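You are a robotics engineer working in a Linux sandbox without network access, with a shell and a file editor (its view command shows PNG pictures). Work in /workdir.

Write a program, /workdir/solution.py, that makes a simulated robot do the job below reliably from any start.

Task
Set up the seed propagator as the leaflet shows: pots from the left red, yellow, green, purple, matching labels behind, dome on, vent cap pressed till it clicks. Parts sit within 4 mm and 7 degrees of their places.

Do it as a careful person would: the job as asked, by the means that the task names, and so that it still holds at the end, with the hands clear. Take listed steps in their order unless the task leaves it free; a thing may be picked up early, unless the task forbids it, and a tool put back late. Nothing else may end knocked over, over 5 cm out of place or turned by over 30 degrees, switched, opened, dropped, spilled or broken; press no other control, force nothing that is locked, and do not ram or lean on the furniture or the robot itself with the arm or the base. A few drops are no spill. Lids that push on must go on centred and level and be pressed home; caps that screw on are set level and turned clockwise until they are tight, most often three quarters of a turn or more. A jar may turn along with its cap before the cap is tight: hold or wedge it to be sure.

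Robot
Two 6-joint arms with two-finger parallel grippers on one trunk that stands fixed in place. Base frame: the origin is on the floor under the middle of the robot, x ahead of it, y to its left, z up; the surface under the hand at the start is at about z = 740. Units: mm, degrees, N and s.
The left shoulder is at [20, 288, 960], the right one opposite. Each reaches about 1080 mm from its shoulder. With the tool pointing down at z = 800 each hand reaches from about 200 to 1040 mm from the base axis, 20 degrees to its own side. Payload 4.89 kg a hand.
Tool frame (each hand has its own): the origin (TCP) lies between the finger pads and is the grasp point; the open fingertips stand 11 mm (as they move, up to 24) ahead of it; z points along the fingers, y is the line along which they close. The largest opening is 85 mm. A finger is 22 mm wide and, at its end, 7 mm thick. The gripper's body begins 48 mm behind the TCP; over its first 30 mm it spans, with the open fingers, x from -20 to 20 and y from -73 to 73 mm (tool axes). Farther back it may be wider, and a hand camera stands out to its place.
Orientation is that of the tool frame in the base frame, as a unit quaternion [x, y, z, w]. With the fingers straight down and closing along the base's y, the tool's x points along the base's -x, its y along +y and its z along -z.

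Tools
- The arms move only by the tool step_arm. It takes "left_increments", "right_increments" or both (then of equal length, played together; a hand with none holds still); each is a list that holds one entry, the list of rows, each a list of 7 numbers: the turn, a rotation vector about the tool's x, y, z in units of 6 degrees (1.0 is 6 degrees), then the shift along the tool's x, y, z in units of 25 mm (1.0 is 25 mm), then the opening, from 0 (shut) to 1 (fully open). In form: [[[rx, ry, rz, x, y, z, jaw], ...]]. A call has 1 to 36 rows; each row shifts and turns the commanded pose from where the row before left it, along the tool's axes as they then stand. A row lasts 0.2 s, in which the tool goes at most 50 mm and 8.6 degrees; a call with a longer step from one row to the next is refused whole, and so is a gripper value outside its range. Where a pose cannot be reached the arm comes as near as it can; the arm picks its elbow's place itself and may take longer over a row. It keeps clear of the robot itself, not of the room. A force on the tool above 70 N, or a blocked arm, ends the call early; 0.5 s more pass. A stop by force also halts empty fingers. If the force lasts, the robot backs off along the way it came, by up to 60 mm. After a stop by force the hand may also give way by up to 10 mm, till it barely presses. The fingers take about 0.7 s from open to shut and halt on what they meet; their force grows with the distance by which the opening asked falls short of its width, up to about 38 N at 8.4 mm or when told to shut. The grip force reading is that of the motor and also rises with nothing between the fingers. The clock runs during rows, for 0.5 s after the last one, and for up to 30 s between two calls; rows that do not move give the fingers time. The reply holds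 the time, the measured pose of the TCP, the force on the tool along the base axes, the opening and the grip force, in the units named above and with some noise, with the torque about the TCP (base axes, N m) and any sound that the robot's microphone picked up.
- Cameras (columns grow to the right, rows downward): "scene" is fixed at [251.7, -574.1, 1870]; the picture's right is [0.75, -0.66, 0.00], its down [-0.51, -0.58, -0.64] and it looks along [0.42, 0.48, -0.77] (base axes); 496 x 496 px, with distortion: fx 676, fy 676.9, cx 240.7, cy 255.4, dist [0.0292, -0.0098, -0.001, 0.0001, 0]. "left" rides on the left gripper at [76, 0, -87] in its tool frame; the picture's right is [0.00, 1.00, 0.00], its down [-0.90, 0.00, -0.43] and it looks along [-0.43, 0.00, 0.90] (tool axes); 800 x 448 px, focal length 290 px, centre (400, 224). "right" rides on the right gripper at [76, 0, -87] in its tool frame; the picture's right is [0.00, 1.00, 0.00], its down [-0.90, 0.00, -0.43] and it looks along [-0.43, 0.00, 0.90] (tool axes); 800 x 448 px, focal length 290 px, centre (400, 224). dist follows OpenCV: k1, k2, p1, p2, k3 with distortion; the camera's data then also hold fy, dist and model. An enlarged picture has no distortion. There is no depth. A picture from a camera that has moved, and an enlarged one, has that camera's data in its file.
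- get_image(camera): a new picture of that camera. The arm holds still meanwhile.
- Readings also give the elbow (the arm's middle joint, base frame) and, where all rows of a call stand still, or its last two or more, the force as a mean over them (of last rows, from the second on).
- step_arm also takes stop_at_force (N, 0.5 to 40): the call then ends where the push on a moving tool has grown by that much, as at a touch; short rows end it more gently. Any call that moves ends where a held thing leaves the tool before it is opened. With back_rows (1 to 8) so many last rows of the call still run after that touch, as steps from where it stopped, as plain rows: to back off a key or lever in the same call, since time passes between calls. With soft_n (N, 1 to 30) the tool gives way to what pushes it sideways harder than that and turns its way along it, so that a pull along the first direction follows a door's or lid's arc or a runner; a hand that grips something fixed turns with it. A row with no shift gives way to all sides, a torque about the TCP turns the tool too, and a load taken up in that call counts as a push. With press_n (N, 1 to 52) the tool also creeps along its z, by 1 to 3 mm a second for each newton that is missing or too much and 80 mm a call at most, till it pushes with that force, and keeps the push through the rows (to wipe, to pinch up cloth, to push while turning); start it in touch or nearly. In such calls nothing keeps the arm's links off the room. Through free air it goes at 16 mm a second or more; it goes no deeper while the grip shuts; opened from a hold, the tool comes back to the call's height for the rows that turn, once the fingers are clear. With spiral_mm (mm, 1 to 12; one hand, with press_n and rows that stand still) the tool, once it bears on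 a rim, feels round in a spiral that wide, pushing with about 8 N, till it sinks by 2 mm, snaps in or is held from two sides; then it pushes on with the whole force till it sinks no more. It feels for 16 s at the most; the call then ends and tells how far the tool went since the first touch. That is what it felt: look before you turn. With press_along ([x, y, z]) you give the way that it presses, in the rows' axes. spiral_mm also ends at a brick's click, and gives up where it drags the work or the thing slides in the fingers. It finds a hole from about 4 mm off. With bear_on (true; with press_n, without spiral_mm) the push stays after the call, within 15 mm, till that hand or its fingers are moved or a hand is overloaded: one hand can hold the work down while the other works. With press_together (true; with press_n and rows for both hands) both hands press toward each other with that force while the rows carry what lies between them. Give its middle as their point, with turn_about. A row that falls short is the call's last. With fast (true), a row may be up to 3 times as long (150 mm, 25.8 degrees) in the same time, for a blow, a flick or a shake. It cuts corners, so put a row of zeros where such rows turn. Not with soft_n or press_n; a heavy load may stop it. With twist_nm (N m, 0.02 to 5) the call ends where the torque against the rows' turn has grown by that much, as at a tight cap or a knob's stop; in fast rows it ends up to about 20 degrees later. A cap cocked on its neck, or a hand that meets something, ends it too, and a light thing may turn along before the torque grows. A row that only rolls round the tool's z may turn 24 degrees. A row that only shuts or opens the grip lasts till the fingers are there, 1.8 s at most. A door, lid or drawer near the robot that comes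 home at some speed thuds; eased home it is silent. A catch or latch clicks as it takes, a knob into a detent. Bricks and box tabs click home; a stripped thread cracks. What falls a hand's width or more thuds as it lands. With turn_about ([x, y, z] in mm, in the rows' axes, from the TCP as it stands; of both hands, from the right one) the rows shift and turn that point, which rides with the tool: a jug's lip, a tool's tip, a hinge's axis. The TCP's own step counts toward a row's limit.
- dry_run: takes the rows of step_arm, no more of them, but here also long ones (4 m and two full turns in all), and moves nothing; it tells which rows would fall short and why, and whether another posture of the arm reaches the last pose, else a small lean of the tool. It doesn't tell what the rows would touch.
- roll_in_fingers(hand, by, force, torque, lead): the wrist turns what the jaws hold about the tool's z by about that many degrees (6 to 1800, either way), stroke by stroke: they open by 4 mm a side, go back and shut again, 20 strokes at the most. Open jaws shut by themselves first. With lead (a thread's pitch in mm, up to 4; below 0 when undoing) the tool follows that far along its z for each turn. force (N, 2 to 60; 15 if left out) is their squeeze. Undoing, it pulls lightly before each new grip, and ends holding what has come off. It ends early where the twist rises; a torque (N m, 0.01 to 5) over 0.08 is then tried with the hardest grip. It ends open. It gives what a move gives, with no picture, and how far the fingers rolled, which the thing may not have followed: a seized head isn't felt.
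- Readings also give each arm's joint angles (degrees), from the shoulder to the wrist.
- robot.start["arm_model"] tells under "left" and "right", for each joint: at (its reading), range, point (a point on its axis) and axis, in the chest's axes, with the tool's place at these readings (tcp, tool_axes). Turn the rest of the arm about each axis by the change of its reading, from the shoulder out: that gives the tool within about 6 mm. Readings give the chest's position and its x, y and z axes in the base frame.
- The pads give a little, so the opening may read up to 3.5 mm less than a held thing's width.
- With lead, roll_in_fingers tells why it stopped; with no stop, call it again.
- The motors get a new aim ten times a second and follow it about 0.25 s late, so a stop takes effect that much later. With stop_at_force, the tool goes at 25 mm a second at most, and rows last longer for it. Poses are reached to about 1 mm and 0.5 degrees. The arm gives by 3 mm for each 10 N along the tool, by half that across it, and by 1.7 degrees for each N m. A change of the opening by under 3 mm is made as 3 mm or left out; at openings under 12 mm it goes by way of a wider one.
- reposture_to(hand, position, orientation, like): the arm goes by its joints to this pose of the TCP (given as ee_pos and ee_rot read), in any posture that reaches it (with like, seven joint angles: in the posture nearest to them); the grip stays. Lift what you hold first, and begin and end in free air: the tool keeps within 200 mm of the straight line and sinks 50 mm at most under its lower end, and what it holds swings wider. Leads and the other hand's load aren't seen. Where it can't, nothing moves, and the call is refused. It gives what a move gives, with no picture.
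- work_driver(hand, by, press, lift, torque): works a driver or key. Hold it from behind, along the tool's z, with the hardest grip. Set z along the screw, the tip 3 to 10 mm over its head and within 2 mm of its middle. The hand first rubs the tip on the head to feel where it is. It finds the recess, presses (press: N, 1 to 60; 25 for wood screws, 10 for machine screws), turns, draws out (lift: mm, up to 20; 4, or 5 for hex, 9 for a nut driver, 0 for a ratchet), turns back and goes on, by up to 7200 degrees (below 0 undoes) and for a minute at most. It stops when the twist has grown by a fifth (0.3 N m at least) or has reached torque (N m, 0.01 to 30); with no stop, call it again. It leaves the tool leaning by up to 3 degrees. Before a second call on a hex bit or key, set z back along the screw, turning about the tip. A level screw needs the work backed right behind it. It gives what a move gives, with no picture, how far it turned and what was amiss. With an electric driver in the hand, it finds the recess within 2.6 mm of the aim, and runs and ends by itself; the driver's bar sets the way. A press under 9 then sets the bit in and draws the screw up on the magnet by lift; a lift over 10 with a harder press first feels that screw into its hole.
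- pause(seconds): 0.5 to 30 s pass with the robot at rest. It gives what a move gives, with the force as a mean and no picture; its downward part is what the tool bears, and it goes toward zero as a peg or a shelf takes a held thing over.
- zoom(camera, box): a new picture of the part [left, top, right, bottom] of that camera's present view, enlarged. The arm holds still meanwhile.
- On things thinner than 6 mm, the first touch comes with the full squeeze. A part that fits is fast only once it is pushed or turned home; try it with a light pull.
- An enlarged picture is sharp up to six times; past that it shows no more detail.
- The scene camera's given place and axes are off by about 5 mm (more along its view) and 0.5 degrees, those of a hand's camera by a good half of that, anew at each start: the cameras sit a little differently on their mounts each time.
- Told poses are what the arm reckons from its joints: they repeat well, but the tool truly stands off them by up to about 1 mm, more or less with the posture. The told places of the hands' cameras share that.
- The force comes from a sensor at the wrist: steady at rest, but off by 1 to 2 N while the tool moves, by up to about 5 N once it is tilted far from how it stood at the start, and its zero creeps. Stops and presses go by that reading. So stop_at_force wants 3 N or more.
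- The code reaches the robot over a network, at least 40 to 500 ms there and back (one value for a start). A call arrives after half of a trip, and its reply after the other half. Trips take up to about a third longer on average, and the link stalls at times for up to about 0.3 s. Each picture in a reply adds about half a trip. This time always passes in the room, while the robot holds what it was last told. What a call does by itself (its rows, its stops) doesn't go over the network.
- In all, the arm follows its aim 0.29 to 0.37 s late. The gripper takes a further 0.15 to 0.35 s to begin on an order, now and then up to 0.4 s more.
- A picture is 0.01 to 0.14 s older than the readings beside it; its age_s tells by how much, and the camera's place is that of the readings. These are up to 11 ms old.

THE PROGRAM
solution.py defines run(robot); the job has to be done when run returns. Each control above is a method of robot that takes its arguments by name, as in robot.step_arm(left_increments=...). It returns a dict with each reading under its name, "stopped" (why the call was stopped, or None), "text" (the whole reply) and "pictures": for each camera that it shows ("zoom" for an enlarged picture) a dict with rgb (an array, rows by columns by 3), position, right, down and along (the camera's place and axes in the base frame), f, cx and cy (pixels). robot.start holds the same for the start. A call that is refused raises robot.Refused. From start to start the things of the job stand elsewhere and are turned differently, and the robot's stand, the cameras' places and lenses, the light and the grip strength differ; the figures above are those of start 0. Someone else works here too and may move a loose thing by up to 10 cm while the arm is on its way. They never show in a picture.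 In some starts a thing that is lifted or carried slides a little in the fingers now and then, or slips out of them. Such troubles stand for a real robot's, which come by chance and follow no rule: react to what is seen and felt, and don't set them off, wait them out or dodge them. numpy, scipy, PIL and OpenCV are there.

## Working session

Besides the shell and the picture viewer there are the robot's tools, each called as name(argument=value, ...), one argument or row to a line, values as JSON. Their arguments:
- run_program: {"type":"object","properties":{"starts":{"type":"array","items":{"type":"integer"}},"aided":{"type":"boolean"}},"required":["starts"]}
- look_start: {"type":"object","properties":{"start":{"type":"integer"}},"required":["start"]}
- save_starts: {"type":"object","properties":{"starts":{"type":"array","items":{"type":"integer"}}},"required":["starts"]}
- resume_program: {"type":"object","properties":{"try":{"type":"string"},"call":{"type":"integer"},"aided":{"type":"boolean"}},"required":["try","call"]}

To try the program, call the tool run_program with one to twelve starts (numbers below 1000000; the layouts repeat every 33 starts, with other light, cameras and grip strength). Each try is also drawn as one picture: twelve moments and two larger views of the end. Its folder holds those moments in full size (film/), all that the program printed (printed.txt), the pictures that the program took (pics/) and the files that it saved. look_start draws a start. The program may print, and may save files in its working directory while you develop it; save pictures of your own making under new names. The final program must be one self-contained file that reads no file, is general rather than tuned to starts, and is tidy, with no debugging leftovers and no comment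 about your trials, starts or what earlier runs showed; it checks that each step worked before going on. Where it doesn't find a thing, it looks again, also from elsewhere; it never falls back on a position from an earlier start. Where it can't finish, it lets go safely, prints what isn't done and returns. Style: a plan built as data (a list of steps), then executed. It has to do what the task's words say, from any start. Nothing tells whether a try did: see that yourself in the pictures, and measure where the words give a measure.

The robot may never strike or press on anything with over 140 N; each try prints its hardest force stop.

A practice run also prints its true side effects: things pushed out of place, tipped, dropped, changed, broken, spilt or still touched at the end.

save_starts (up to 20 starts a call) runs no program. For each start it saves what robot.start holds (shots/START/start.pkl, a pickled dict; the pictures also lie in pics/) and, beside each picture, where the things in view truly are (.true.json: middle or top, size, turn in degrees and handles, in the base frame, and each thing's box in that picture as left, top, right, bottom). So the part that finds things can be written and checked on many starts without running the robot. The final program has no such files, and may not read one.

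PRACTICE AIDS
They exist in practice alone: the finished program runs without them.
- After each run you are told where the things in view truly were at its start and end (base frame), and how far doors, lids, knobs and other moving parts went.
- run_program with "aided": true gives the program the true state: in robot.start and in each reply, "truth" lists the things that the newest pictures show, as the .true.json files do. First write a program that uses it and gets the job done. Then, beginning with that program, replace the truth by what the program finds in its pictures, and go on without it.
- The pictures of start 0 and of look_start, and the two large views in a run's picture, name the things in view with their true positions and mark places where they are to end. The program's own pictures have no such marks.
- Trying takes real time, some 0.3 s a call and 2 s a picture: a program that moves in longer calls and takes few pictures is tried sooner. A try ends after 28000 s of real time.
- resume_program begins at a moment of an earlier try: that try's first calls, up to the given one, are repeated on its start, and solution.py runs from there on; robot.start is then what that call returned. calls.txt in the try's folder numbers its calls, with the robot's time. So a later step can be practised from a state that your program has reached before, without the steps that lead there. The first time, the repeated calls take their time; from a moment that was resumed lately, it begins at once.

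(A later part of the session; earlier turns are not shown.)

```bash
cd /workdir && cat src/p1_geometry.py src/p2_parts.py
```

```text
"""Sets up the seed propagator: pot plate, pots, labels, dome and vent cap.

Each part is known by its shape and is found by fitting that shape to the edges in the
hand cameras' pictures. Lengths are in mm, angles in degrees and forces in N. A pose is
a 4 x 4 matrix in the base frame; a part's own frame sits in the middle of its underside.
"""
from collections import Counter
from dataclasses import dataclass, replace
from functools import lru_cache
from itertools import product

import cv2
import numpy as np
from numpy.linalg import inv, norm
from scipy.ndimage import gaussian_filter1d
from scipy.spatial.transform import Rotation


# ---------------------------------------------------------------- frames and solids

def frame(position=(0, 0, 0), yaw=0.0, pitch=0.0, roll=0.0):
    pose = np.eye(4)
    pose[:3, :3] = Rotation.from_euler("ZYX", [yaw, pitch, roll], degrees=True).as_matrix()
    pose[:3, 3] = position
    return pose


def nudge(change):
    """The pose(s) for a shift and a rotation vector, given as six numbers."""
    change = np.asarray(change, float)
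    pose = np.tile(np.eye(4), change.shape[:-1] + (1, 1))
    pose[..., :3, :3] = Rotation.from_rotvec(change[..., 3:], degrees=True).as_matrix()
    pose[..., :3, 3] = change[..., :3]
    return pose


def raised(pose, height):
    return frame((0, 0, height)) @ pose


def carry(pose, points):
    return np.asarray(points, float) @ pose[:3, :3].T + pose[:3, 3]


def carry_edges(pose, edges):
    return np.hstack([carry(pose, edges[:, :3]), edges[:, 3:] @ pose[:3, :3].T])


def turn_between(a, b):
    """The rotation vector that takes pose a to pose b, in a's axes."""
    return Rotation.from_matrix(a[:3, :3].T @ b[:3, :3]).as_rotvec(degrees=True)


def heading(pose):
    return np.degrees(np.arctan2(pose[1, 0], pose[0, 0]))


def levelled(pose, height):
    return frame((*pose[:2, 3], height), heading(pose))


def slant(a, b=np.eye(4)):
    """The angle between the z axes of two poses."""
    return np.degrees(np.arccos(np.clip(a[:3, 2] @ b[:3, 2], -1, 1)))


def wrap(angle, period=360.0):
    return (angle + period / 2) % period - period / 2


@dataclass
class Solid:
    """A box or an upright cylinder in the frame of its owner."""
    centre: np.ndarray
    half: np.ndarray
    is_round: bool = False
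    is_clear: bool = False

    def distance(self, points):
        offset = points - self.centre
        excess = np.abs(offset) - self.half
        if self.is_round:
            excess = np.c_[norm(offset[:, :2], axis=1) - self.half[0], excess[:, 2]]
        return norm(np.maximum(excess, 0), axis=1) + np.minimum(excess.max(axis=1), 0)

    def hides(self, eye, points):
        """Which of the points have this solid between them and the eye."""
        start, ray, half = eye - self.centre, points - eye + 1e-9, self.half - 0.3
        near, far = np.sort([(-half - start) / ray, (half - start) / ray], axis=0)
        if self.is_round:
            square = (ray[:, :2] ** 2).sum(axis=1)
            middle = -(ray[:, :2] @ start[:2]) / square
            chord = np.sqrt(np.maximum(
                middle ** 2 - (start[:2] @ start[:2] - half[0] ** 2) / square, 0))
            near[:, 0], far[:, 0] = middle - chord, middle + chord
        enter, leave = near.max(axis=1), far.min(axis=1)
        return (enter < leave) & (leave > 0) & (enter < 1)

    def surface(self, spacing):
        axes = [np.linspace(-1, 1, int(np.ceil(2 * h / spacing)) + 1) for h in self.half]
        grid = np.stack(np.meshgrid(*axes), axis=-1).reshape(-1, 3)
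        grid = grid[np.abs(grid).max(axis=1) == 1]
        if self.is_round:
            grid[:, :2] /= np.maximum(norm(grid[:, :2], axis=1, keepdims=True), 1)
        return self.centre + grid * self.half


def box(half_x, half_y, bottom, top, x=0.0, y=0.0, is_clear=False):
    return Solid(np.array([x, y, (bottom + top) / 2]),
                 np.array([half_x, half_y, (top - bottom) / 2]), is_clear=is_clear)


def cylinder(radius, bottom, top):
    return Solid(np.array([0, 0, (bottom + top) / 2]),
                 np.array([radius, radius, (top - bottom) / 2]), is_round=True)


def line(start, end, count):
    """Edge samples: each row is a point and the edge's direction there."""
    start, span = np.array(start, float), np.subtract(end, start)
    along = (np.arange(count)[:, None] + 0.7) / (count + 0.4)
    return np.hstack([start + along * span, np.tile(span / norm(span), (count, 1))])


def rectangle(half_x, half_y, z, counts, x=0.0, y=0.0):
    return np.vstack(
        [line((x - half_x, y + s * half_y, z), (x + half_x, y + s * half_y, z), counts[0])
         for s in (-1, 1)]
        + [line((x + s * half_x, y - half_y, z), (x + s * half_x, y + half_y, z), counts[1])
           for s in (-1, 1)])


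def circle(radius, z, count, x=0.0, y=0.0):
    angle = np.linspace(0, 2 * np.pi, count, endpoint=False)
    cos, sin, zero = np.cos(angle), np.sin(angle), np.zeros(count)
    return np.c_[x + radius * cos, y + radius * sin, z + zero, -sin, cos, zero]


def uprights(half_x, half_y, bottom, top, count):
    return np.vstack([line((sx * half_x, sy * half_y, bottom), (sx * half_x, sy * half_y, top), count)
                      for sx in (-1, 1) for sy in (-1, 1)])


def clearance(points, solids):
    """The least distance from the points to the (pose, solid) pairs, counted up to 30 mm."""
    least = 30.0
    for pose, solid in solids:
        local = carry(inv(pose), points)
        near = local[(np.abs(local - solid.centre) < solid.half + least).all(axis=1)]
        least = solid.distance(near).min(initial=least)
        if least <= 0:
            break
    return least


def robust_fit(misfit, values, softness, trust):
    """Makes misfit(values) small, heeding outliers little; each value has a unit prior."""
    for _ in range(5):
        errors = misfit(values)
        slopes = np.array([misfit(values + 1e-3 * unit) - errors for unit in np.eye(len(values))]) / 1e-3
        weighted = slopes * trust / (1 + (errors / softness) ** 2)
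        values = values - np.linalg.solve(weighted @ slopes.T + np.eye(len(values)),
                                          weighted @ errors + values)
    return values


# ---------------------------------------------------------------- the parts

@dataclass(eq=False)
class Grip:
    """Where a part is held: the jaws close along its x axis, between two heights."""
    width: float
    low: float
    high: float
    spin: float = 1.0    # how far the part may turn about its z axis between the pads


@dataclass(eq=False)
class Shape:
    height: float
    symmetry: float            # the turn about z that leaves it the same; 0 for a round part
    cell: float                # the spacing of the grid on which it is searched for
    outline: np.ndarray        # a few edges that show from anywhere above
    edges: np.ndarray
    solids: list
    contour: np.ndarray = None    # rounded upper edges, anticlockwise; they show only against the background
    skin: np.ndarray = None    # points that show its colour
    halo: np.ndarray = None    # points beside it that show another colour: in its plane if flat, else facing the eye
    is_flat: bool = False      # seen edge on, it looks like any straight edge
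    grip: Grip = None          # where it is held to set it down
    pinches: tuple = ()        # the grips by which it can be picked up when it has fallen
    entry: float = 0.0         # how far it goes down into its seat
    tip: float = 0.3           # how far from level it may rest
    landmark: "Shape" = None   # a round feature by which it is found
    stand: Solid = None        # the holder that it stands in

    @property
    def all_edges(self):
        return self.edges if self.contour is None else np.vstack([self.edges, self.contour[::2]])

    @property
    def radius(self):
        return norm(self.edges[:, :2], axis=1).max()

    @property
    def centre(self):
        return self.edges[:, :3].mean(axis=0)

    def slop(self, size):
        """The shifts along its axes and the turns about them that move its edges by about `size`."""
        squares = self.edges[:, :3].var(axis=0)
        turns = np.degrees(size / np.sqrt(squares.sum() - squares))
        return np.r_[size, size, size, turns * (1, 1, bool(self.symmetry))]


TABLE = 740.0
BOARD = 12.0    # the thickness of the boards on which the parts are laid out
BOARD_MARGIN = (5, 10)    # how far the seedlings' board reaches past the things on it
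ROW = ("red", "yellow", "green", "purple")    # from the left
STATIONS = (-111.0, -45.0, 45.0, 111.0)       # their places along the plate
HOLE_Y, SOCKET_Y = -10.0, 31.0

TROUGH = Shape(
    height=52, symmetry=180, cell=6,
    outline=rectangle(150.5, 55.5, 52, (8, 4)),
    edges=np.vstack([rectangle(152, 57, 52, (40, 18)), rectangle(149, 54, 52, (20, 9)),
                     rectangle(146, 51, 49, (10, 5))]),
    solids=[box(152, 57, 0, 5)]
    + [box(152, 1.5, 0, 52, y=s * 55.5) for s in (-1, 1)]
    + [box(1.5, 57, 0, 52, x=s * 150.5) for s in (-1, 1)]
    + [box(152, 3, 0, 49, y=s * 54) for s in (-1, 1)]
    + [box(3, 57, 0, 49, x=s * 149) for s in (-1, 1)],
    skin=rectangle(149, 54, 50, (6, 3))[:, :3])

PLATE = Shape(
    height=34, symmetry=360, cell=6,
    outline=np.vstack([rectangle(145, 50, 4, (3, 1))]
                      + [circle(23, 4, 5, x, HOLE_Y) for x in STATIONS]),
    edges=np.vstack([rectangle(145, 50, 4, (24, 9))]
                    + [circle(23, 4, 24, x, HOLE_Y) for x in STATIONS]
                    + [rectangle(10.4, 4.9, 16, (4, 2), x, SOCKET_Y) for x in STATIONS]
                    + [rectangle(7.3, 1.8, 14.5, (4, 1), x, SOCKET_Y) for x in STATIONS]),
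    solids=[box(145, 50, 0, 4), box(5, 22, 4, 34)]
    + [box(10.4, 4.9, 4, 14.5, x, SOCKET_Y) for x in STATIONS],
    grip=Grip(width=10, low=9, high=34, spin=0.5), entry=14, tip=1.5)

POT = Shape(
    height=53, symmetry=0, cell=3,
    outline=circle(25.2, 53, 16),
    edges=np.vstack([circle(26, 53, 40), circle(24.3, 53, 40), circle(26, 33, 24),
                     circle(18, 0, 20)]),
    solids=[cylinder(26, 33, 52), cylinder(20.5, 16, 33), cylinder(18.6, 0, 16)],
    skin=np.vstack([circle(25.2, 52, 7), circle(25.2, 48, 9)])[:, :3],
    grip=Grip(width=52, low=37, high=53), pinches=(Grip(41, 4, 24), Grip(52, 36, 50)), entry=33)

LABEL = Shape(
    height=43, symmetry=180, cell=3,
    outline=np.vstack([line((-19, 0, z), (19, 0, z), 4) for z in (15, 43)]
                      + [line((x, 0, 15), (x, 0, 43), 3) for x in (-19, 19)]),
    edges=np.vstack([rectangle(19, 1.2, 42.8, (0, 1)), uprights(19, 0.8, 15, 43, 7),
                     rectangle(6, 1.2, 15.1, (6, 0), x=-13), rectangle(6, 1.2, 15.1, (6, 0), x=13),
                     uprights(7, 1.5, 3, 15, 5), line((-4, 0, -0.3), (4, 0, -0.3), 8)]
                    + [line((4 * s, 0, 0), (7 * s, 0, 3), 3) for s in (-1, 1)]),
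    contour=np.vstack([line((19 * s, 1.2 * s, 42.8), (-19 * s, 1.2 * s, 42.8), 20) for s in (-1, 1)]),
    solids=[box(19, 1.3, 15.1, 42.8), box(7, 1.5, 3, 15)],
    skin=np.array([(x, 0, z) for x in (-15, -5, 5, 15) for z in (20, 39)], float),
    halo=np.array([(-26, 0, 24), (-26, 0, 38), (26, 0, 24), (26, 0, 38),
                   (-10, 0, 56), (10, 0, 56), (-15, 0, 6), (15, 0, 6)], float),
    is_flat=True, grip=Grip(width=38, low=21, high=43, spin=1.5),
    pinches=(Grip(14, 4, 13), Grip(38, 16, 26), Grip(38, 24, 38)),
    entry=15, tip=0.5, stand=box(12, 6, 0, 13))

KNOB = Shape(
    height=93, symmetry=0, cell=3,
    outline=np.vstack([circle(8.9, 93.3, 10), circle(19, 86, 10)]),
    edges=np.vstack([circle(8.9, 93.3, 36), circle(19, 86, 40), circle(19, 68, 28)]),
    solids=[cylinder(19, 68, 86), cylinder(12.4, 86, 92)], tip=4)

DOME = Shape(
    height=93, symmetry=180, cell=3,
    outline=KNOB.outline,
    edges=np.vstack([KNOB.edges, rectangle(144.3, 49.4, 0, (24, 8)),
                     rectangle(142.4, 47.2, 0.7, (24, 8))]),
    solids=KNOB.solids + [box(144.5, 49.5, 0, 68, is_clear=True)],
    grip=Grip(width=38, low=71, high=86, spin=7), entry=10, tip=4, landmark=KNOB)

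CAP = Shape(
    height=16, symmetry=0, cell=3,
    outline=circle(18.2, 16, 16),
    edges=np.vstack([circle(17.65, 16.3, 48), circle(19, 0, 40), circle(14, 0, 24)]),
    contour=circle(19, 14.5, 48),
    solids=[cylinder(18.9, 0, 14.4), cylinder(17.9, 14, 16.5)],
    skin=np.vstack([circle(13, 15, 7), circle(12, 4, 5)])[:, :3], halo=circle(28, 0, 8)[:, :3],
    grip=Grip(width=38, low=2.5, high=16), pinches=(Grip(38, 2, 12),), entry=7)

# A colour is its hue, the spread of that hue, and its least saturation in shade and in glare.
COLOURS = {"red": (2, 13, 0.58, 0.3), "orange": (20, 11, 0.66, 0.64), "yellow": (42, 14, 0.70, 0.66),
           "green": (102, 36, 0.45, 0.15), "blue": (218, 30, 0.18, 0.18), "purple": (296, 42, 0.32, 0.12)}


@dataclass(eq=False)
class Part:
    name: str
    shape: Shape
    colour: str = None
    parent: "Part" = None
    seat: np.ndarray = None    # its place, in its parent's frame
    pose: np.ndarray = None
    is_seated: bool = False
    holder: "Arm" = None
    is_astray: bool = False    # it has left the pose that is noted for it
    has_fallen: bool = False   # it may lie any way

    @property
    def middle(self):
        return carry(self.pose, (0, 0, self.shape.height / 2))

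    @property
    def place(self):
        return self.parent.pose @ self.seat

    @property
    def heights(self):
        return carry(self.pose, self.shape.edges[:, :3])[:, 2]

    def placed_solids(self):
        return [(self.pose, solid) for solid in self.shape.solids]


def parts_list():
    trough = Part("trough", TROUGH, "blue", is_seated=True)
    plate = Part("plate", PLATE, None, trough, frame((0, 0, 38)))
    dome = Part("dome", DOME, None, plate, frame((0, 0, 4)))
    parts = [trough, plate, dome, Part("cap", CAP, "orange", dome, frame((0, 0, 86)))]
    for colour, x in zip(ROW, STATIONS):
        parts += [Part(f"{colour} pot", POT, colour, plate, frame((x, HOLE_Y, -29))),
                  Part(f"{colour} label", LABEL, colour, plate, frame((x, SOCKET_Y, 1)))]
    return {part.name: part for part in parts}
```

```bash
cd /workdir && cat src/p3_vision.py
```

```text
# ---------------------------------------------------------------- seeing

EDGE_BINS = 8
RANDOM = np.random.default_rng(0)


class View:
    """A picture with the pose of its camera, and the maps that are derived from it."""

    def __init__(self, picture, mount, blinds):
        axes = np.array([picture["right"], picture["down"], picture["along"]], float).T
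        self.told = np.eye(4)
        self.told[:3, :3] = Rotation.from_matrix(axes).as_matrix()
        self.told[:3, 3] = picture["position"]
        self.camera = self.told @ mount
        self.blinds = blinds
        self.focal = float(picture["f"])
        self.centre = np.array([picture["cx"], picture["cy"]], float) - 0.5
        rgb = np.asarray(picture["rgb"], np.float32)
        self.size = np.array(rgb.shape[1::-1])
        self.smooth = cv2.GaussianBlur(rgb, (0, 0), 0.8)
        self.hsv = cv2.cvtColor(self.smooth, cv2.COLOR_RGB2HSV)
        self.glare = np.clip((self.hsv[..., 2] - 220 - 40 * self.hsv[..., 1]) / 10, 0, 1)
        self.directed = self._directed_edges(rgb)
        self._maps = {}

    @staticmethod
    def _directed_edges(rgb):
        """How clearly an edge runs through each pixel, for each direction, from 0 to 1."""
        level = np.log(cv2.GaussianBlur(rgb, (0, 0), 1.0) + 16)
        gx = cv2.Sobel(level, cv2.CV_32F, 1, 0, scale=1 / 8)
        gy = cv2.Sobel(level, cv2.CV_32F, 0, 1, scale=1 / 8)
        xx, xy, yy = (gx * gx).mean(axis=2), (gx * gy).mean(axis=2), (gy * gy).mean(axis=2)
        maps = []
        for angle in np.arange(EDGE_BINS) * np.pi / EDGE_BINS:
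            cos, sin = float(np.cos(angle)), float(np.sin(angle))
            along = cos * cos * xx + 2 * cos * sin * xy + sin * sin * yy
            across = np.sqrt(np.maximum(xx + yy - 4 * along, 0))
            maps.append(across / (across + 0.035))
        return maps

    def edge_maps(self, slack):
        """The edge maps, widened by `slack` pixels; clutter of all directions counts less."""
        if slack not in self._maps:
            maps = np.array([widened(m, slack) for m in self.directed])
            self._maps[slack] = maps - 0.5 * maps.min(axis=0)
        return self._maps[slack]

    def colour_map(self, colour, slack):
        if (colour, slack) not in self._maps:
            hue, spread, *saturations = COLOURS[colour]
            saturation = np.interp(self.hsv[..., 2], (100, 170), saturations)
            likeness = np.exp(-0.5 * (wrap(self.hsv[..., 0] - hue) / spread) ** 4)
            likeness *= np.clip((self.hsv[..., 1] - saturation) / 0.2 + 0.5, 0, 1)
            likeness *= np.clip(self.hsv[..., 2] / 15 - 0.7, 0, 1)
            self._maps[colour, slack] = widened(likeness, slack)
        return self._maps[colour, slack]

    def project(self, points, camera=None):
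        camera = self.camera if camera is None else camera
        local = (points - camera[:3, 3]) @ camera[:3, :3]
        return self.centre + self.focal * local[:, :2] / np.maximum(local[:, 2:], 1)

    def ground(self, pixels, height):
        """Where the rays through these pixels meet a level plane."""
        rays = np.c_[(pixels - self.centre) / self.focal, np.ones(len(pixels))] @ self.camera[:3, :3].T
        drop = np.maximum(-rays[:, 2:], 0.3)
        return self.camera[:3, 3] + rays * (self.camera[2, 3] - height) / drop

    def scale(self, point):
        """Pixels per mm at a point."""
        return self.focal / max((point - self.camera[:3, 3]) @ self.camera[:3, 2], 30)

    def shows(self, points, solids):
        pixels = self.project(points)
        seen = ((pixels > 5) & (pixels < self.size - 6)).all(axis=1)
        return seen & self.faces(points, self.blinds + solids)

    def faces(self, points, solids):
        """Which of the points none of the solids hides."""
        free = np.ones(len(points), bool)
        for pose, solid in solids:
            if not solid.is_clear:
                back = inv(pose)
                free &= ~solid.hides(carry(back, self.camera[:3, 3]), carry(back, points))
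        return free

    def _look_up(self, maps, points, poses, directions=None):
        """The mean of the map's values at the points, for each of many poses."""
        local = (inv(self.camera) @ poses).astype(np.float32)
        place = local[:, :3, :3] @ points.T.astype(np.float32) + local[:, :3, 3:]
        depth = np.maximum(place[:, 2], 1)
        x, y = place[:, 0] / depth, place[:, 1] / depth
        column = (x * self.focal + float(self.centre[0] + 0.5)).astype(np.int32)
        row = (y * self.focal + float(self.centre[1] + 0.5)).astype(np.int32)
        inside = (column > 0) & (column < self.size[0]) & (row > 0) & (row < self.size[1])
        index = (row * int(self.size[0]) + column) * inside
        if directions is not None:
            way = local[:, :3, :3] @ directions.T.astype(np.float32)
            angle = np.arctan2(way[:, 1] - y * way[:, 2], way[:, 0] - x * way[:, 2])
            bins = (angle * (EDGE_BINS / np.pi) + EDGE_BINS + 0.5).astype(np.int32) % EDGE_BINS
            index = index + bins * int(self.size.prod())
        return (maps.ravel()[index] * inside).mean(axis=1)

    def blobs(self, colour, points):
        """How much each point looks like the middle of a small thing of that colour."""
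        likeness = self.colour_map(colour, 0)
        near, wide = (cv2.blur(likeness, (int(size * self.scale(points.mean(axis=0))) + 1,) * 2) for size in (16, 110))
        pixels = np.clip(self.project(points), 0, self.size - 1).astype(int)
        return (near - 0.8 * wide)[pixels[:, 1], pixels[:, 0]]

    def colour_match(self, part, skin, poses, slack):
        if part.colour is None or len(skin) == 0:
            return np.ones(len(poses))
        match = self._look_up(self.colour_map(part.colour, slack), skin, poses)
        if part.shape.is_flat:
            match = np.minimum(match + 0.7 * np.abs(poses[:, 2, 1]) * self._look_up(self.glare, skin, poses), 1)
            rays = poses[:, :3, 3] - self.camera[:3, 3]
            match *= np.clip(5 * np.abs((rays * poses[:, :3, 1]).sum(axis=1)) / norm(rays, axis=1), 0.3, 1)
        else:
            poses = poses @ frame(part.shape.centre)
            poses[:, :3, :3] = self.camera[:3, :3]
        if part.shape.halo is not None:
            match *= 1 - 0.8 * self._look_up(self.colour_map(part.colour, 0), part.shape.halo, poses)
        return match

    def match(self, part, edges, skin, poses, slack):
        """How well the picture bears out each of the poses."""
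        strength = self._look_up(self.edge_maps(slack), edges[:, :3], poses, edges[:, 3:])
        return strength * np.clip(self.colour_match(part, skin, poses, slack) / 0.65, 0.2, 1)

    def profiles(self, edges, steps):
        """The colours across each edge sample, with its pixel and its normal."""
        pixels = self.project(edges[:, :3])
        along = self.project(edges[:, :3] + 0.1 * edges[:, 3:]) - pixels
        along /= norm(along, axis=1, keepdims=True) + 1e-9
        normal = np.c_[-along[:, 1], along[:, 0]]
        profile = 0
        for aside in (-2, -1, 0, 1, 2):
            at = ((pixels + aside * along)[:, None] + steps[:, None] * normal[:, None]).astype(np.float32)
            profile = profile + cv2.remap(self.smooth, at[..., 0], at[..., 1], cv2.INTER_LINEAR,
                                          borderMode=cv2.BORDER_REPLICATE) / 5
        return profile, pixels, normal

    def nearest_edges(self, edges, reach):
        """Finds the picture's edge beside each sample: (found, its pixel, its normal)."""
        steps = np.arange(-reach - 1, reach + 1.01, 0.5)
        profile, pixels, normal = self.profiles(edges, steps)
        slope = norm(profile[:, 2:] - profile[:, :-2], axis=2)
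        before, peak, after, steps = slope[:, :-2], slope[:, 1:-1], slope[:, 2:], steps[2:-2]
        merit = np.sqrt(peak) * np.exp(-0.5 * (steps / reach) ** 2)
        merit *= (peak >= before) & (peak >= after) & (peak > 2.5)
        best = np.arange(len(edges)), merit.argmax(axis=1)
        bend = np.minimum(before[best] - 2 * peak[best] + after[best], -1e-6)
        offset = steps[best[1]] + np.clip(0.25 * (before[best] - after[best]) / bend, -0.5, 0.5)
        return merit[best] > 0, pixels + normal * offset[:, None], normal


def widened(image, slack):
    if slack == 0:
        return image
    disc = cv2.getStructuringElement(cv2.MORPH_ELLIPSE, (2 * slack + 1, 2 * slack + 1))
    return cv2.GaussianBlur(cv2.dilate(image, disc), (0, 0), 0.4 * slack)


@dataclass
class Freedom:
    """How far a part may be from where it is thought to be, along and about the axes of `pivot`."""
    pivot: np.ndarray
    spread: np.ndarray

    def moved(self, pose, amounts):
        return self.pivot @ nudge(amounts * self.spread) @ inv(self.pivot) @ pose


def resting(part, shift, rise, turn, tip=None):
    """The freedom of a part that stands on something."""
    tip = part.shape.tip if tip is None else tip
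    pivot = frame(carry(part.pose, part.shape.outline[:, :3].mean(axis=0)))
    return Freedom(pivot, np.array([shift, shift, rise, tip, tip, turn * bool(part.shape.symmetry)]))


def adrift(part, shift, swing=None):
    """The freedom of a part that may shift any way, and turn so that its edges swing by that much."""
    spread = np.r_[shift, shift, shift, part.shape.slop(swing or shift)[3:]]
    return Freedom(part.pose @ frame(part.shape.centre), spread)


@dataclass
class Sighting:
    pose: np.ndarray
    share: float = 0.0      # of the part's edges, the share that is in view
    support: float = 0.0    # of those, the share that the picture bears out
    colour: float = 0.0
    merit: float = 0.0

    @property
    def rank(self):
        return self.merit * self.support * self.share ** 0.5

    @property
    def is_sure(self):
        """Good enough for a part that is seen where it is expected."""
        return self.support > 0.5 and self.merit > 0.15 and self.colour > (0.4 if self.support < 0.75 else 0.2)

    @property
    def is_plain(self):
        """Good enough for a part that might be anywhere."""
        return self.share > 0.6 and self.support > 0.55 and self.support * self.colour * self.merit > 0.28


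def exposed(view, part, pose):
    """The part's edges that face the camera, in the part's frame."""
    shape = part.shape
    own = [(pose, solid) for solid in shape.solids]
    if shape.stand is not None and part.holder is None and slant(pose) < 10:
        own.append((pose, shape.stand))
    edges = shape.edges
    if shape.contour is not None:
        to_eye = carry(inv(pose), view.camera[:3, 3]) - shape.contour[:, :3]
        outward = np.cross(to_eye, shape.contour[:, 3:])[:, 2]
        edges = np.vstack([edges, shape.contour[outward * to_eye[:, 2] < 0]])
    return edges[view.faces(carry(pose, edges[:, :3]), own)]


def in_view(view, part, pose, others):
    """The part's edges and skin points that the camera can see, in the part's frame."""
    edges = exposed(view, part, pose)
    skin = np.zeros((0, 3)) if part.shape.skin is None else part.shape.skin
    seen = view.shows(carry(pose, np.vstack([edges[:, :3], skin])), others)
    return edges[seen[:len(edges)]], skin[seen[len(edges):]]


def misfits(view, camera, pose, edges, pixels, normals):
    return ((view.project(carry(pose, edges[:, :3]), camera) - pixels) * normals).sum(axis=1)


def paired(view, edges, pose, reach):
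    found, pixels, normals = view.nearest_edges(carry_edges(pose, edges), reach)
    return edges[found], pixels[found], normals[found]


def sights(views, part, pose, others):
    """Each view that shows enough of the part, with the edges and skin points that it shows."""
    found = [(view, *in_view(view, part, pose, others)) for view in views]
    return [sight for sight in found if len(sight[1]) >= 15]


def appraise(views, part, pose, others):
    marks = []
    for view, edges, skin in sights(views, part, pose, others):
        errors = misfits(view, view.camera, pose, *paired(view, edges, pose, 2.5))
        tolerance = max(0.9, 0.25 * view.scale(pose[:3, 3]))
        marks.append((len(edges) / len(exposed(view, part, pose)), (np.abs(errors) < tolerance).sum() / len(edges),
                      view.colour_match(part, skin, pose[None], 1)[0], view.match(part, edges, skin, pose[None], 0)[0]))
    if not marks:
        return Sighting(pose)
    shares, rest = np.array(marks)[:, 0], np.array(marks)[:, 1:]
    return Sighting(pose, shares.sum() / len(views), *np.average(rest, axis=0, weights=shares))


def pair_up(seen, pose, reach):
    return [(view, paired(view, edges, pose, reach)) for view, edges, _ in seen]


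def all_misfits(pairs, pose):
    return np.concatenate([misfits(view, view.camera, pose, *pair) for view, pair in pairs])


def polish(views, part, amounts, freedom, others):
    """Fits the part's edges to the pictures', to a fraction of a pixel."""
    for reach in (3.5, 2.5, 2.0):
        pose = freedom.moved(part.pose, amounts)
        pairs = pair_up(sights(views, part, pose, others), pose, reach)
        if not pairs:
            break
        amounts = robust_fit(lambda trial: all_misfits(pairs, freedom.moved(part.pose, trial)), amounts,
                             softness=reach / 4, trust=100 / (len(all_misfits(pairs, pose)) + 100))
    return appraise(views, part, freedom.moved(part.pose, amounts), others)


def likely_moves(views, part, centre, freedom, others):
    """Lets many random poses slide onto the pictures' edges, and gives the best few."""
    pose = freedom.moved(part.pose, centre)
    seen = sights(views, part, pose, others)
    if not seen:
        return [centre]
    pairs = [(view, (edges, *view.profiles(carry_edges(pose, edges), np.zeros(1))[1:])) for view, edges, _ in seen]
    slopes = 10 * np.array([all_misfits(pairs, freedom.moved(part.pose, centre + step)) for step in 0.1 * np.eye(6)])
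    reach = int(min(3 * norm(slopes, axis=0).max() + 6, 90))
    profile = np.vstack([view.profiles(carry_edges(pose, edges), np.arange(-reach, reach + 1.0))[0]
                         for view, edges, _ in seen])
    contrast = (np.gradient(np.log(profile + 16), axis=1) ** 2).mean(axis=2)
    peaks = (contrast >= np.roll(contrast, 1, axis=1)) & (contrast >= np.roll(contrast, -1, axis=1))
    strength = peaks * contrast / (contrast + 0.025 ** 2)
    give = inv(0.6 * slopes @ slopes.T + 4 * np.eye(6))
    trials = np.vstack([centre, RANDOM.normal(size=(500, 6))])
    for blur in (4, 3, 2, 1.5, 1.2):
        pull = blur ** 2 * np.gradient(np.log(gaussian_filter1d(strength, blur, axis=1) + 0.04 / blur), axis=1)
        for _ in range(4):
            index = np.clip(np.rint((trials - centre) @ slopes).astype(int) + reach, 0, 2 * reach)
            trials += (pull[np.arange(len(pull)), index] @ slopes.T - 4 * trials) @ give
    poses = freedom.moved(part.pose, trials)
    merits = np.mean([view.match(part, edges, skin, poses, 0) for view, edges, skin in seen], axis=0)
    merits -= 0.002 * (trials ** 2).sum(axis=1)
    best = []
    for _ in range(2):
        best.append(trials[merits.argmax()])
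        merits[np.abs((trials - best[-1]) @ slopes).mean(axis=1) < 1] = -np.inf
    return best


def track(views, part, freedom, others):
    """Finds a part near the pose that it is thought to have."""
    first = likely_moves(views, part, np.zeros(6), freedom, others)[0]
    starts = [np.zeros(6), first, *likely_moves(views, part, first, freedom, others)]
    fits = [(polish(views, part, start, freedom, others), 1 + 0.01 * start @ start) for start in starts]
    return max(fits, key=lambda fit: fit[0].rank / fit[1])[0]


def track_either(views, part, snug, loose, others):
    """Tracks a part within a snug freedom, unless a loose one fits clearly better; tells whether it does."""
    fits = [track(views, part, freedom, others) for freedom in (snug, loose)]
    is_loose = bool(fits[1].rank > 1.15 * fits[0].rank)
    return fits[is_loose], is_loose


def best_of(view, part, poses, slack, rise, others):
    """Follows up the few most likely of many poses, and gives the best sighting."""
    shape = part.shape
    merits = view.match(part, shape.all_edges, shape.skin, poses, slack)
    fits = []
    while len(poses) and len(fits) < 5:
        guess = replace(part, pose=poses[merits.argmax()])
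        turn = np.degrees(shape.cell / shape.radius)
        fits.append(track([view], guess, resting(guess, shape.cell, rise, turn), others))
        apart = norm((poses - guess.pose)[:, :3] @ (shape.radius, 0, 0, 1), axis=1) > 12
        poses, merits = poses[apart], merits[apart]
    return max(fits, key=lambda fit: fit.rank, default=Sighting(np.eye(4)))


def search(view, part, posture, others, rise):
    """Looks all over the picture for a part that lies like `posture`, give or take `rise`."""
    shape = part.shape
    if shape.landmark is not None:
        return search_by_landmark(view, part, posture, others, rise + 2)
    height = carry(posture, shape.outline[:, :3])[:, 2].mean()
    corners = view.ground(np.array([(0, 0), (0, 1), (1, 0), (1, 1)]) * view.size, height)
    spans = [np.arange(low, high, shape.cell)
             for low, high in zip(corners.min(axis=0)[:2], corners.max(axis=0)[:2])]
    places = np.stack(np.meshgrid(*spans, [0.0]), axis=-1).reshape(-1, 3)
    places = places[view.shows(places + (0, 0, height), others)]
    slack = int(round(0.7 * shape.cell * view.scale(corners.mean(axis=0))))
    period = shape.symmetry if slant(posture) < 1 else 360
    poses = []
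    for yaw in np.arange(0, max(period, 1), np.degrees(1.3 * shape.cell / shape.radius)):
        trials = np.tile(frame(yaw=yaw) @ posture, (len(places), 1, 1))
        trials[:, :3, 3] += places
        if part.colour is not None:
            trials = trials[view.colour_match(part, shape.skin, trials, slack) > 0.4]
        merit = view.match(part, shape.outline, shape.skin, trials, slack)
        poses.append(trials[np.argsort(-merit)[:60]])
    return best_of(view, part, np.concatenate(poses), slack, rise, others)


def search_by_landmark(view, part, posture, others, rise):
    """Finds the part's round landmark, then tries all headings and small tilts about it."""
    landmark = search(view, replace(part, shape=part.shape.landmark), posture, others, rise)
    if not landmark.is_sure:
        return Sighting(posture)
    centre = part.shape.outline[:, :3].mean(axis=0)
    tips = np.linspace(-2, 2, 9) * part.shape.tip
    turns = np.stack(np.meshgrid(np.arange(0, 180, 1.5), tips, tips), axis=-1).reshape(-1, 3)
    poses = np.tile(frame(carry(landmark.pose, centre)), (len(turns), 1, 1))
    poses[:, :3, :3] = Rotation.from_euler("ZYX", turns, degrees=True).as_matrix()
    slack = int(round(1.5 * view.scale(landmark.pose[:3, 3])))
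    return best_of(view, part, poses @ frame(-centre), slack, rise, others)


def scatter(views, part, target, reach, others):
    """Random poses round a spot: a small part lies any way where its colour shows, a large one tips."""
    if part.shape.radius > 50:
        changes = RANDOM.normal(size=(40000, 6)) * (reach / 4, reach / 4, 25, 35, 10, 20)
        turns = nudge(changes * (0, 0, 0, 1, 1, 1))
        return nudge(changes * (1, 1, 1, 0, 0, 0)) @ frame(target, heading(part.pose)) @ turns
    spots = target + RANDOM.normal(size=(150000, 3)) * (reach / 2, reach / 2, 0)
    spots[:, 2] = RANDOM.uniform(TABLE, TABLE + 150, len(spots))
    likeness = np.mean([view.blobs(part.colour, spots) for view in views], axis=0)
    best = np.argsort(-likeness)[:6000]
    spots, likeness = spots[best], likeness[best].clip(0.01) ** 3
    for pose, solid in others:
        likeness[solid.distance(carry(inv(pose), spots)) < (0 if solid.is_clear else 2)] *= 1e-3
    poses = np.tile(np.eye(4), (30000, 1, 1))
    poses[:, :3, 3] = spots[RANDOM.choice(len(spots), len(poses), p=likeness / likeness.sum())]
    poses[:, :3, :3] = Rotation.from_quat(RANDOM.normal(size=(len(poses), 4))).as_matrix()
    return poses


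def search_fallen(views, part, target, others, reach):
    """Looks round a spot for a part that may lie any way, by letting random poses settle on its edges."""
    shape = part.shape
    back = frame(-shape.centre)
    edges = shape.all_edges[::len(shape.all_edges) // 80 + 1]

    def merits(poses, size):
        flat = poses.reshape(-1, 4, 4) @ back
        marks = np.mean([view.match(part, edges, shape.skin, flat, round(0.6 * size * view.scale(target)))
                         for view in views], axis=0)
        if not shape.pinches:
            marks *= flat[:, 2, 2] > -0.2
        return marks.reshape(poses.shape[:-2])

    sizes = np.array([6, 6, 5, 4, 4, 3, 3, 2, 2, 1.5, 1.5]) * (1 if shape.radius < 50 else 1.6)
    poses = scatter(views, part, target, reach, others)
    poses = poses[np.argsort(-merits(poses, sizes[0]))[:80]]
    for size in sizes:
        changes = RANDOM.normal(size=(len(poses), 80, 6)) * shape.slop(0.55 * size)
        changes[:, 0] = 0
        trials = poses[:, None] @ nudge(changes.reshape(-1, 6)).reshape(len(poses), -1, 4, 4)
        marks = merits(trials, size)
        poses = trials[np.arange(len(poses)), marks.argmax(axis=1)][np.argsort(-marks.max(axis=1))]
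    fits = []
    while len(poses) and len(fits) < 6:
        guess = replace(part, pose=poses[0] @ back)
        fits.append(track(views, guess, adrift(guess, 2), others))
        poses = poses[norm((poses - poses[0])[:, :3] @ (0, 0, 15, 1), axis=1) > 5]
    best = max(fits, key=lambda fit: fit.rank)
    if not shape.symmetry and best.colour > 0.4:
        centre = carry(best.pose, shape.centre)
        for index, up in enumerate(np.linspace(1, -1, 30)):
            guess = replace(part, pose=frame(centre, 137.5 * index, np.degrees(np.arccos(up))) @ back)
            fits.append(track(views, guess, adrift(guess, 2.5), others))
    return max(fits, key=lambda fit: fit.rank)


def fit_mount(seen, parts):
    """Finds how a camera truly sits on its hand, from (view, part, edges, pose) of many views.

    Returns the correction to the camera's told pose, the parts' poses and the typical misfit.
    """
    freedoms = [resting(part, 10, 10, 5) for part in parts]
    mount_spread = np.array([5, 5, 8, 0.6, 0.6, 0.6])
    pairs = [(view, part, paired(view, edges, pose, 2.0)) for view, part, edges, pose in seen]

    def unpack(values):
        return nudge(values[:6] * mount_spread), {
            part: freedom.moved(part.pose, amounts)
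            for part, freedom, amounts in zip(parts, freedoms, values[6:].reshape(-1, 6))}

    def misfit(values):
        mount, poses = unpack(values)
        return np.concatenate([misfits(view, view.told @ mount, poses[part], *pair) for view, part, pair in pairs])

    values = np.zeros(6 + 6 * len(parts))
    for softness in (20.0, 2.0, 0.5):
        values = robust_fit(misfit, values, softness, trust=1.0)
    return *unpack(values), np.quantile(np.abs(misfit(values)), 0.7)
```

```bash
cd /workdir && cat src/p4_arm.py
```

```text
# ---------------------------------------------------------------- the arms

DOWN = frame(pitch=180)    # fingers straight down, closing along y, the camera toward the robot
LENS = frame((76, 0, -87), pitch=-25.45) @ frame(yaw=90)    # the camera in the tool's frame
PICTURE, FOCAL = np.array([800, 448]), 290.0
FULL_OPENING = 85.0
PICK_PLAY, PINCH_PLAY, PUT_PLAY = 12, 9, 6    # how much wider than a part the jaws open to take it or to leave it
ELBOW_ROOM = 45.0    # how far a forearm may always go outside of its shoulder


class Trouble(Exception):
    """A step didn't go as it should; it may be tried again."""


def fingertip(opening):
    """How far the fingertips stand ahead of the TCP."""
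    return float(np.interp(opening, (0, 17, 42, 59, 85), (24, 23.6, 21.7, 18.5, 10.5)))


def finger_solids(opening):
    tip = fingertip(opening)
    sections = ((11, 7, 0, 6), (11, 13, 6, 40), (20, 31, 40, 65))
    return [box(half_width, thickness / 2, tip - end, tip - start, y=side * (opening + thickness) / 2)
            for half_width, thickness, start, end in sections for side in (-1, 1)]


def hand_solids(opening):
    return finger_solids(opening) + [box(20, 73, -95, -48), cylinder(40, -240, -78),
                                     box(18, 30, -120, -79, x=80), box(11, 30, -119, -77, x=-39)]


@lru_cache(maxsize=None)
def hand_surface(opening):
    return np.vstack([solid.surface(3 if index < 4 else 12) for index, solid in enumerate(hand_solids(opening))])


def pointing(position, yaw=0.0, lean=0.0):
    """A tool pose whose fingers point down and lean toward the direction `yaw`."""
    return frame(position, yaw, -lean) @ DOWN


def viewpoint(target, distance, yaw=0.0, lean=0.0, above=10.0):
    """The tool pose from which the camera sees the target some degrees above the picture's middle."""
    tool = pointing((0, 0, 0), yaw, lean)
    return frame(target - carry(tool @ LENS @ frame(roll=above), (0, 0, distance))) @ tool


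@dataclass
class Grasp:
    arm: "Arm"
    tool: np.ndarray       # the tool's pose in the part's frame
    width: float
    turn: float = None     # how the part is turned on its seat; None if it can't be seated from this grasp

    @property
    def opening(self):
        return self.width + (PINCH_PLAY if self.turn is None else PICK_PLAY)


class Arm:
    def __init__(self, robot, side):
        self.robot, self.side = robot, side
        self.sign = 1 if side == "left" else -1
        self.shoulder = np.add(robot.start["chest position"], robot.start["arm_model"][side]["point"][0])
        self.mount, self.is_calibrated = np.eye(4), False
        self.leeway = ELBOW_ROOM        # how far outside of the shoulder there is known to be room, low down
        self.jaws = FULL_OPENING
        self.load = self.grasp = None   # the part in the fingers, and how it was taken
        self.hold = None                # the load's pose in the tool's frame
        self.usual_hold = None          # that pose as it was grasped, or after its last slide
        self.lie = None                 # a pose in which the load can rest
        self.heard_click = False
        self._read(robot.start)

    def _read(self, reply):
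        self.pose = frame(reply[f"{self.side}_ee_pos"])
        self.pose[:3, :3] = Rotation.from_quat(reply[f"{self.side}_ee_rot"]).as_matrix()
        self.opening = reply[f"{self.side}_width"]
        self.heard_click |= any(sound in str(reply.get("heard")) for sound in ("snap", "click"))
        if self.load is not None:
            self.load.pose = self.pose @ self.hold

    def posture(self, pose):
        """Where the forearm ends, seen from the shoulder, and the last joint's angle at a pose."""
        wrist = pose[:3, 3] - 242 * pose[:3, 2] - self.shoulder
        bearing = np.arctan2(wrist[1], wrist[0]) + self.sign * np.arcsin(134 / norm(wrist[:2]))
        across = np.array([-np.sin(bearing), np.cos(bearing), 0])
        link = np.cross(pose[:3, 2], across)
        link /= norm(link)
        return (wrist - 100 * link + 134 * self.sign * across,
                np.degrees(np.arctan2(-link @ pose[:3, 1], -link @ pose[:3, 0])))

    def reaches(self, pose):
        """Whether the arm gets there without swinging its forearm out to where a wall may be."""
        forearm, roll = self.posture(pose)
        leeway = self.leeway if forearm[2] < 225 else ELBOW_ROOM
        return norm(forearm) < 802 and abs(roll) < 160 and self.sign * forearm[1] < leeway

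    def bulk(self, pose, opening):
        """Points on the hand, and under the joints behind it."""
        joints = np.linspace(carry(pose, (0, 0, -242)), self.shoulder + self.posture(pose)[0], 4)
        return np.vstack([carry(pose, hand_surface(round(opening))),
                          *(joint + circle(45, -66, 8)[:, :3] for joint in joints)])

    def between(self, start, goal, shares):
        """Poses on the straight way, turning so that the last joint stays within its range."""
        swing = Rotation.align_vectors([goal[:3, 2]], [start[:3, 2]])[0].as_rotvec(degrees=True)
        twist = turn_between(nudge([0, 0, 0, *swing]) @ start, goal)[2]
        needed = self.posture(start)[1] - self.posture(goal)[1]
        twist = needed + wrap(twist - needed)
        poses = np.array([nudge([0, 0, 0, *share * swing]) @ start @ frame(yaw=share * twist)
                          for share in shares])
        poses[:, :3, 3] = start[:3, 3] + np.outer(shares, goal[:3, 3] - start[:3, 3])
        return poses

    def _path(self, waypoints, pace, is_eased):
        poses = (self.pose,) + waypoints
        return [row for a, b in zip(poses, poses[1:]) for row in self._rows(a, b, pace, is_eased)]

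    def _rows(self, start, goal, pace, is_eased):
        sweep = 20 * norm(turn_between(*self.between(start, goal, (0.45, 0.5))))
        count = int(max(norm(goal[:3, 3] - start[:3, 3]) / pace, sweep / 7.5)) + 1
        steps = np.r_[0.3, 0.7, np.ones(count - 1), 0.7, 0.3] if is_eased and count > 1 else np.ones(count)
        poses = self.between(start, goal, np.r_[0, np.cumsum(steps)] / steps.sum())
        return [[*turn_between(a, b) / 6, *(inv(a) @ b)[:3, 3] / 25, self.jaws / FULL_OPENING]
                for a, b in zip(poses, poses[1:])]

    def _play(self, rows, **options):
        for first in range(0, len(rows), 36):
            chunk = np.array(rows[first:first + 36], float).tolist()
            reply = self.robot.step_arm(**{f"{self.side}_increments": [chunk]}, **options)
            self._read(reply)
            if self.load is not None and (self.opening < self.grasp.width - 6
                                          or "left the tool" in (reply["stopped"] or "")):
                lost, self.load = self.load, None
                lost.holder, lost.is_astray = None, True
                raise Trouble(f"the {lost.name} slipped out of the fingers")
            if reply["stopped"]:
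                break
        return reply

    def move(self, *waypoints, pace=40.0):
        reply = self._play(self._path(waypoints, pace, True))
        if reply["stopped"]:
            raise Trouble(f"the {self.side} arm was stopped: {reply['stopped']}")

    def feel(self, *waypoints, force=6.0, pace=2.0):
        """Creeps along until the hand meets something; tells whether it did."""
        return bool(self._play(self._path(waypoints, pace, False), stop_at_force=force)["stopped"])

    def press(self, force, shift=(0, 0, 0)):
        """Pushes straight down, perhaps while shifting."""
        row = [0, 0, 0, *np.dot(shift, self.pose[:3, :3]) / 250, self.jaws / FULL_OPENING]
        self._play([row] * 10, press_n=force, press_along=(-self.pose[2, :3]).tolist())

    def set_jaws(self, opening):
        self.jaws = float(np.clip(opening, 0, FULL_OPENING))
        self._play([[0, 0, 0, 0, 0, 0, self.jaws / FULL_OPENING]])

    def take(self, part, grasp):
        """Shuts the jaws on a part, which centres it between them."""
        self.set_jaws(grasp.width - 9)
        if not -5 < self.opening - grasp.width < 2.5:
            width, part.has_fallen = self.opening, True
            self.set_jaws(grasp.opening)
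            raise Trouble(f"the jaws shut to {width:.0f} mm on the {part.name}")
        self.load, self.grasp, self.hold = part, grasp, inv(self.pose) @ part.pose
        self.hold[1, 3] -= carry(self.hold, grasp.tool[:3, 3])[1]
        self.usual_hold, self.lie = self.hold, part.pose if grasp.turn is None else part.place
        part.holder, part.is_seated, part.has_fallen = self, False, False

    def correct_hold(self, rise):
        """Notes that the load is higher than it looked, which means nearer to the camera."""
        ray = self.load.middle - (self.pose @ LENS)[:3, 3]
        self.load.pose = frame(ray / ray[2] * rise) @ self.load.pose
        self.hold = self.usual_hold = inv(self.pose) @ self.load.pose

    def release(self):
        if self.load.holder is self:
            self.load.holder = None
        self.load = None
        self.set_jaws(self.grasp.width + PUT_PLAY)

    def look(self, points):
        """An enlarged picture that takes in the points, as far as the camera's view allows."""
        local = carry(inv(self.pose @ LENS), points)
        pixels = np.clip(PICTURE / 2 + FOCAL * local[:, :2] / np.maximum(local[:, 2:], 20), 0, PICTURE)
        size = PICTURE * np.clip((np.ptp(pixels, axis=0) / PICTURE).max(), 0.3, 1)
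        corner = np.clip((pixels.min(axis=0) + pixels.max(axis=0) - size) / 2, 0, PICTURE - size)
        reply = self.robot.zoom(camera=self.side, box=np.r_[corner, corner + size].astype(int).tolist())
        margin = (1, -0.3 if self.load is None else 1.3, 1)
        fingers = [(self.pose, replace(solid, half=solid.half + margin)) for solid in finger_solids(self.opening)]
        return View(reply["pictures"]["zoom"], self.mount, fingers)
```

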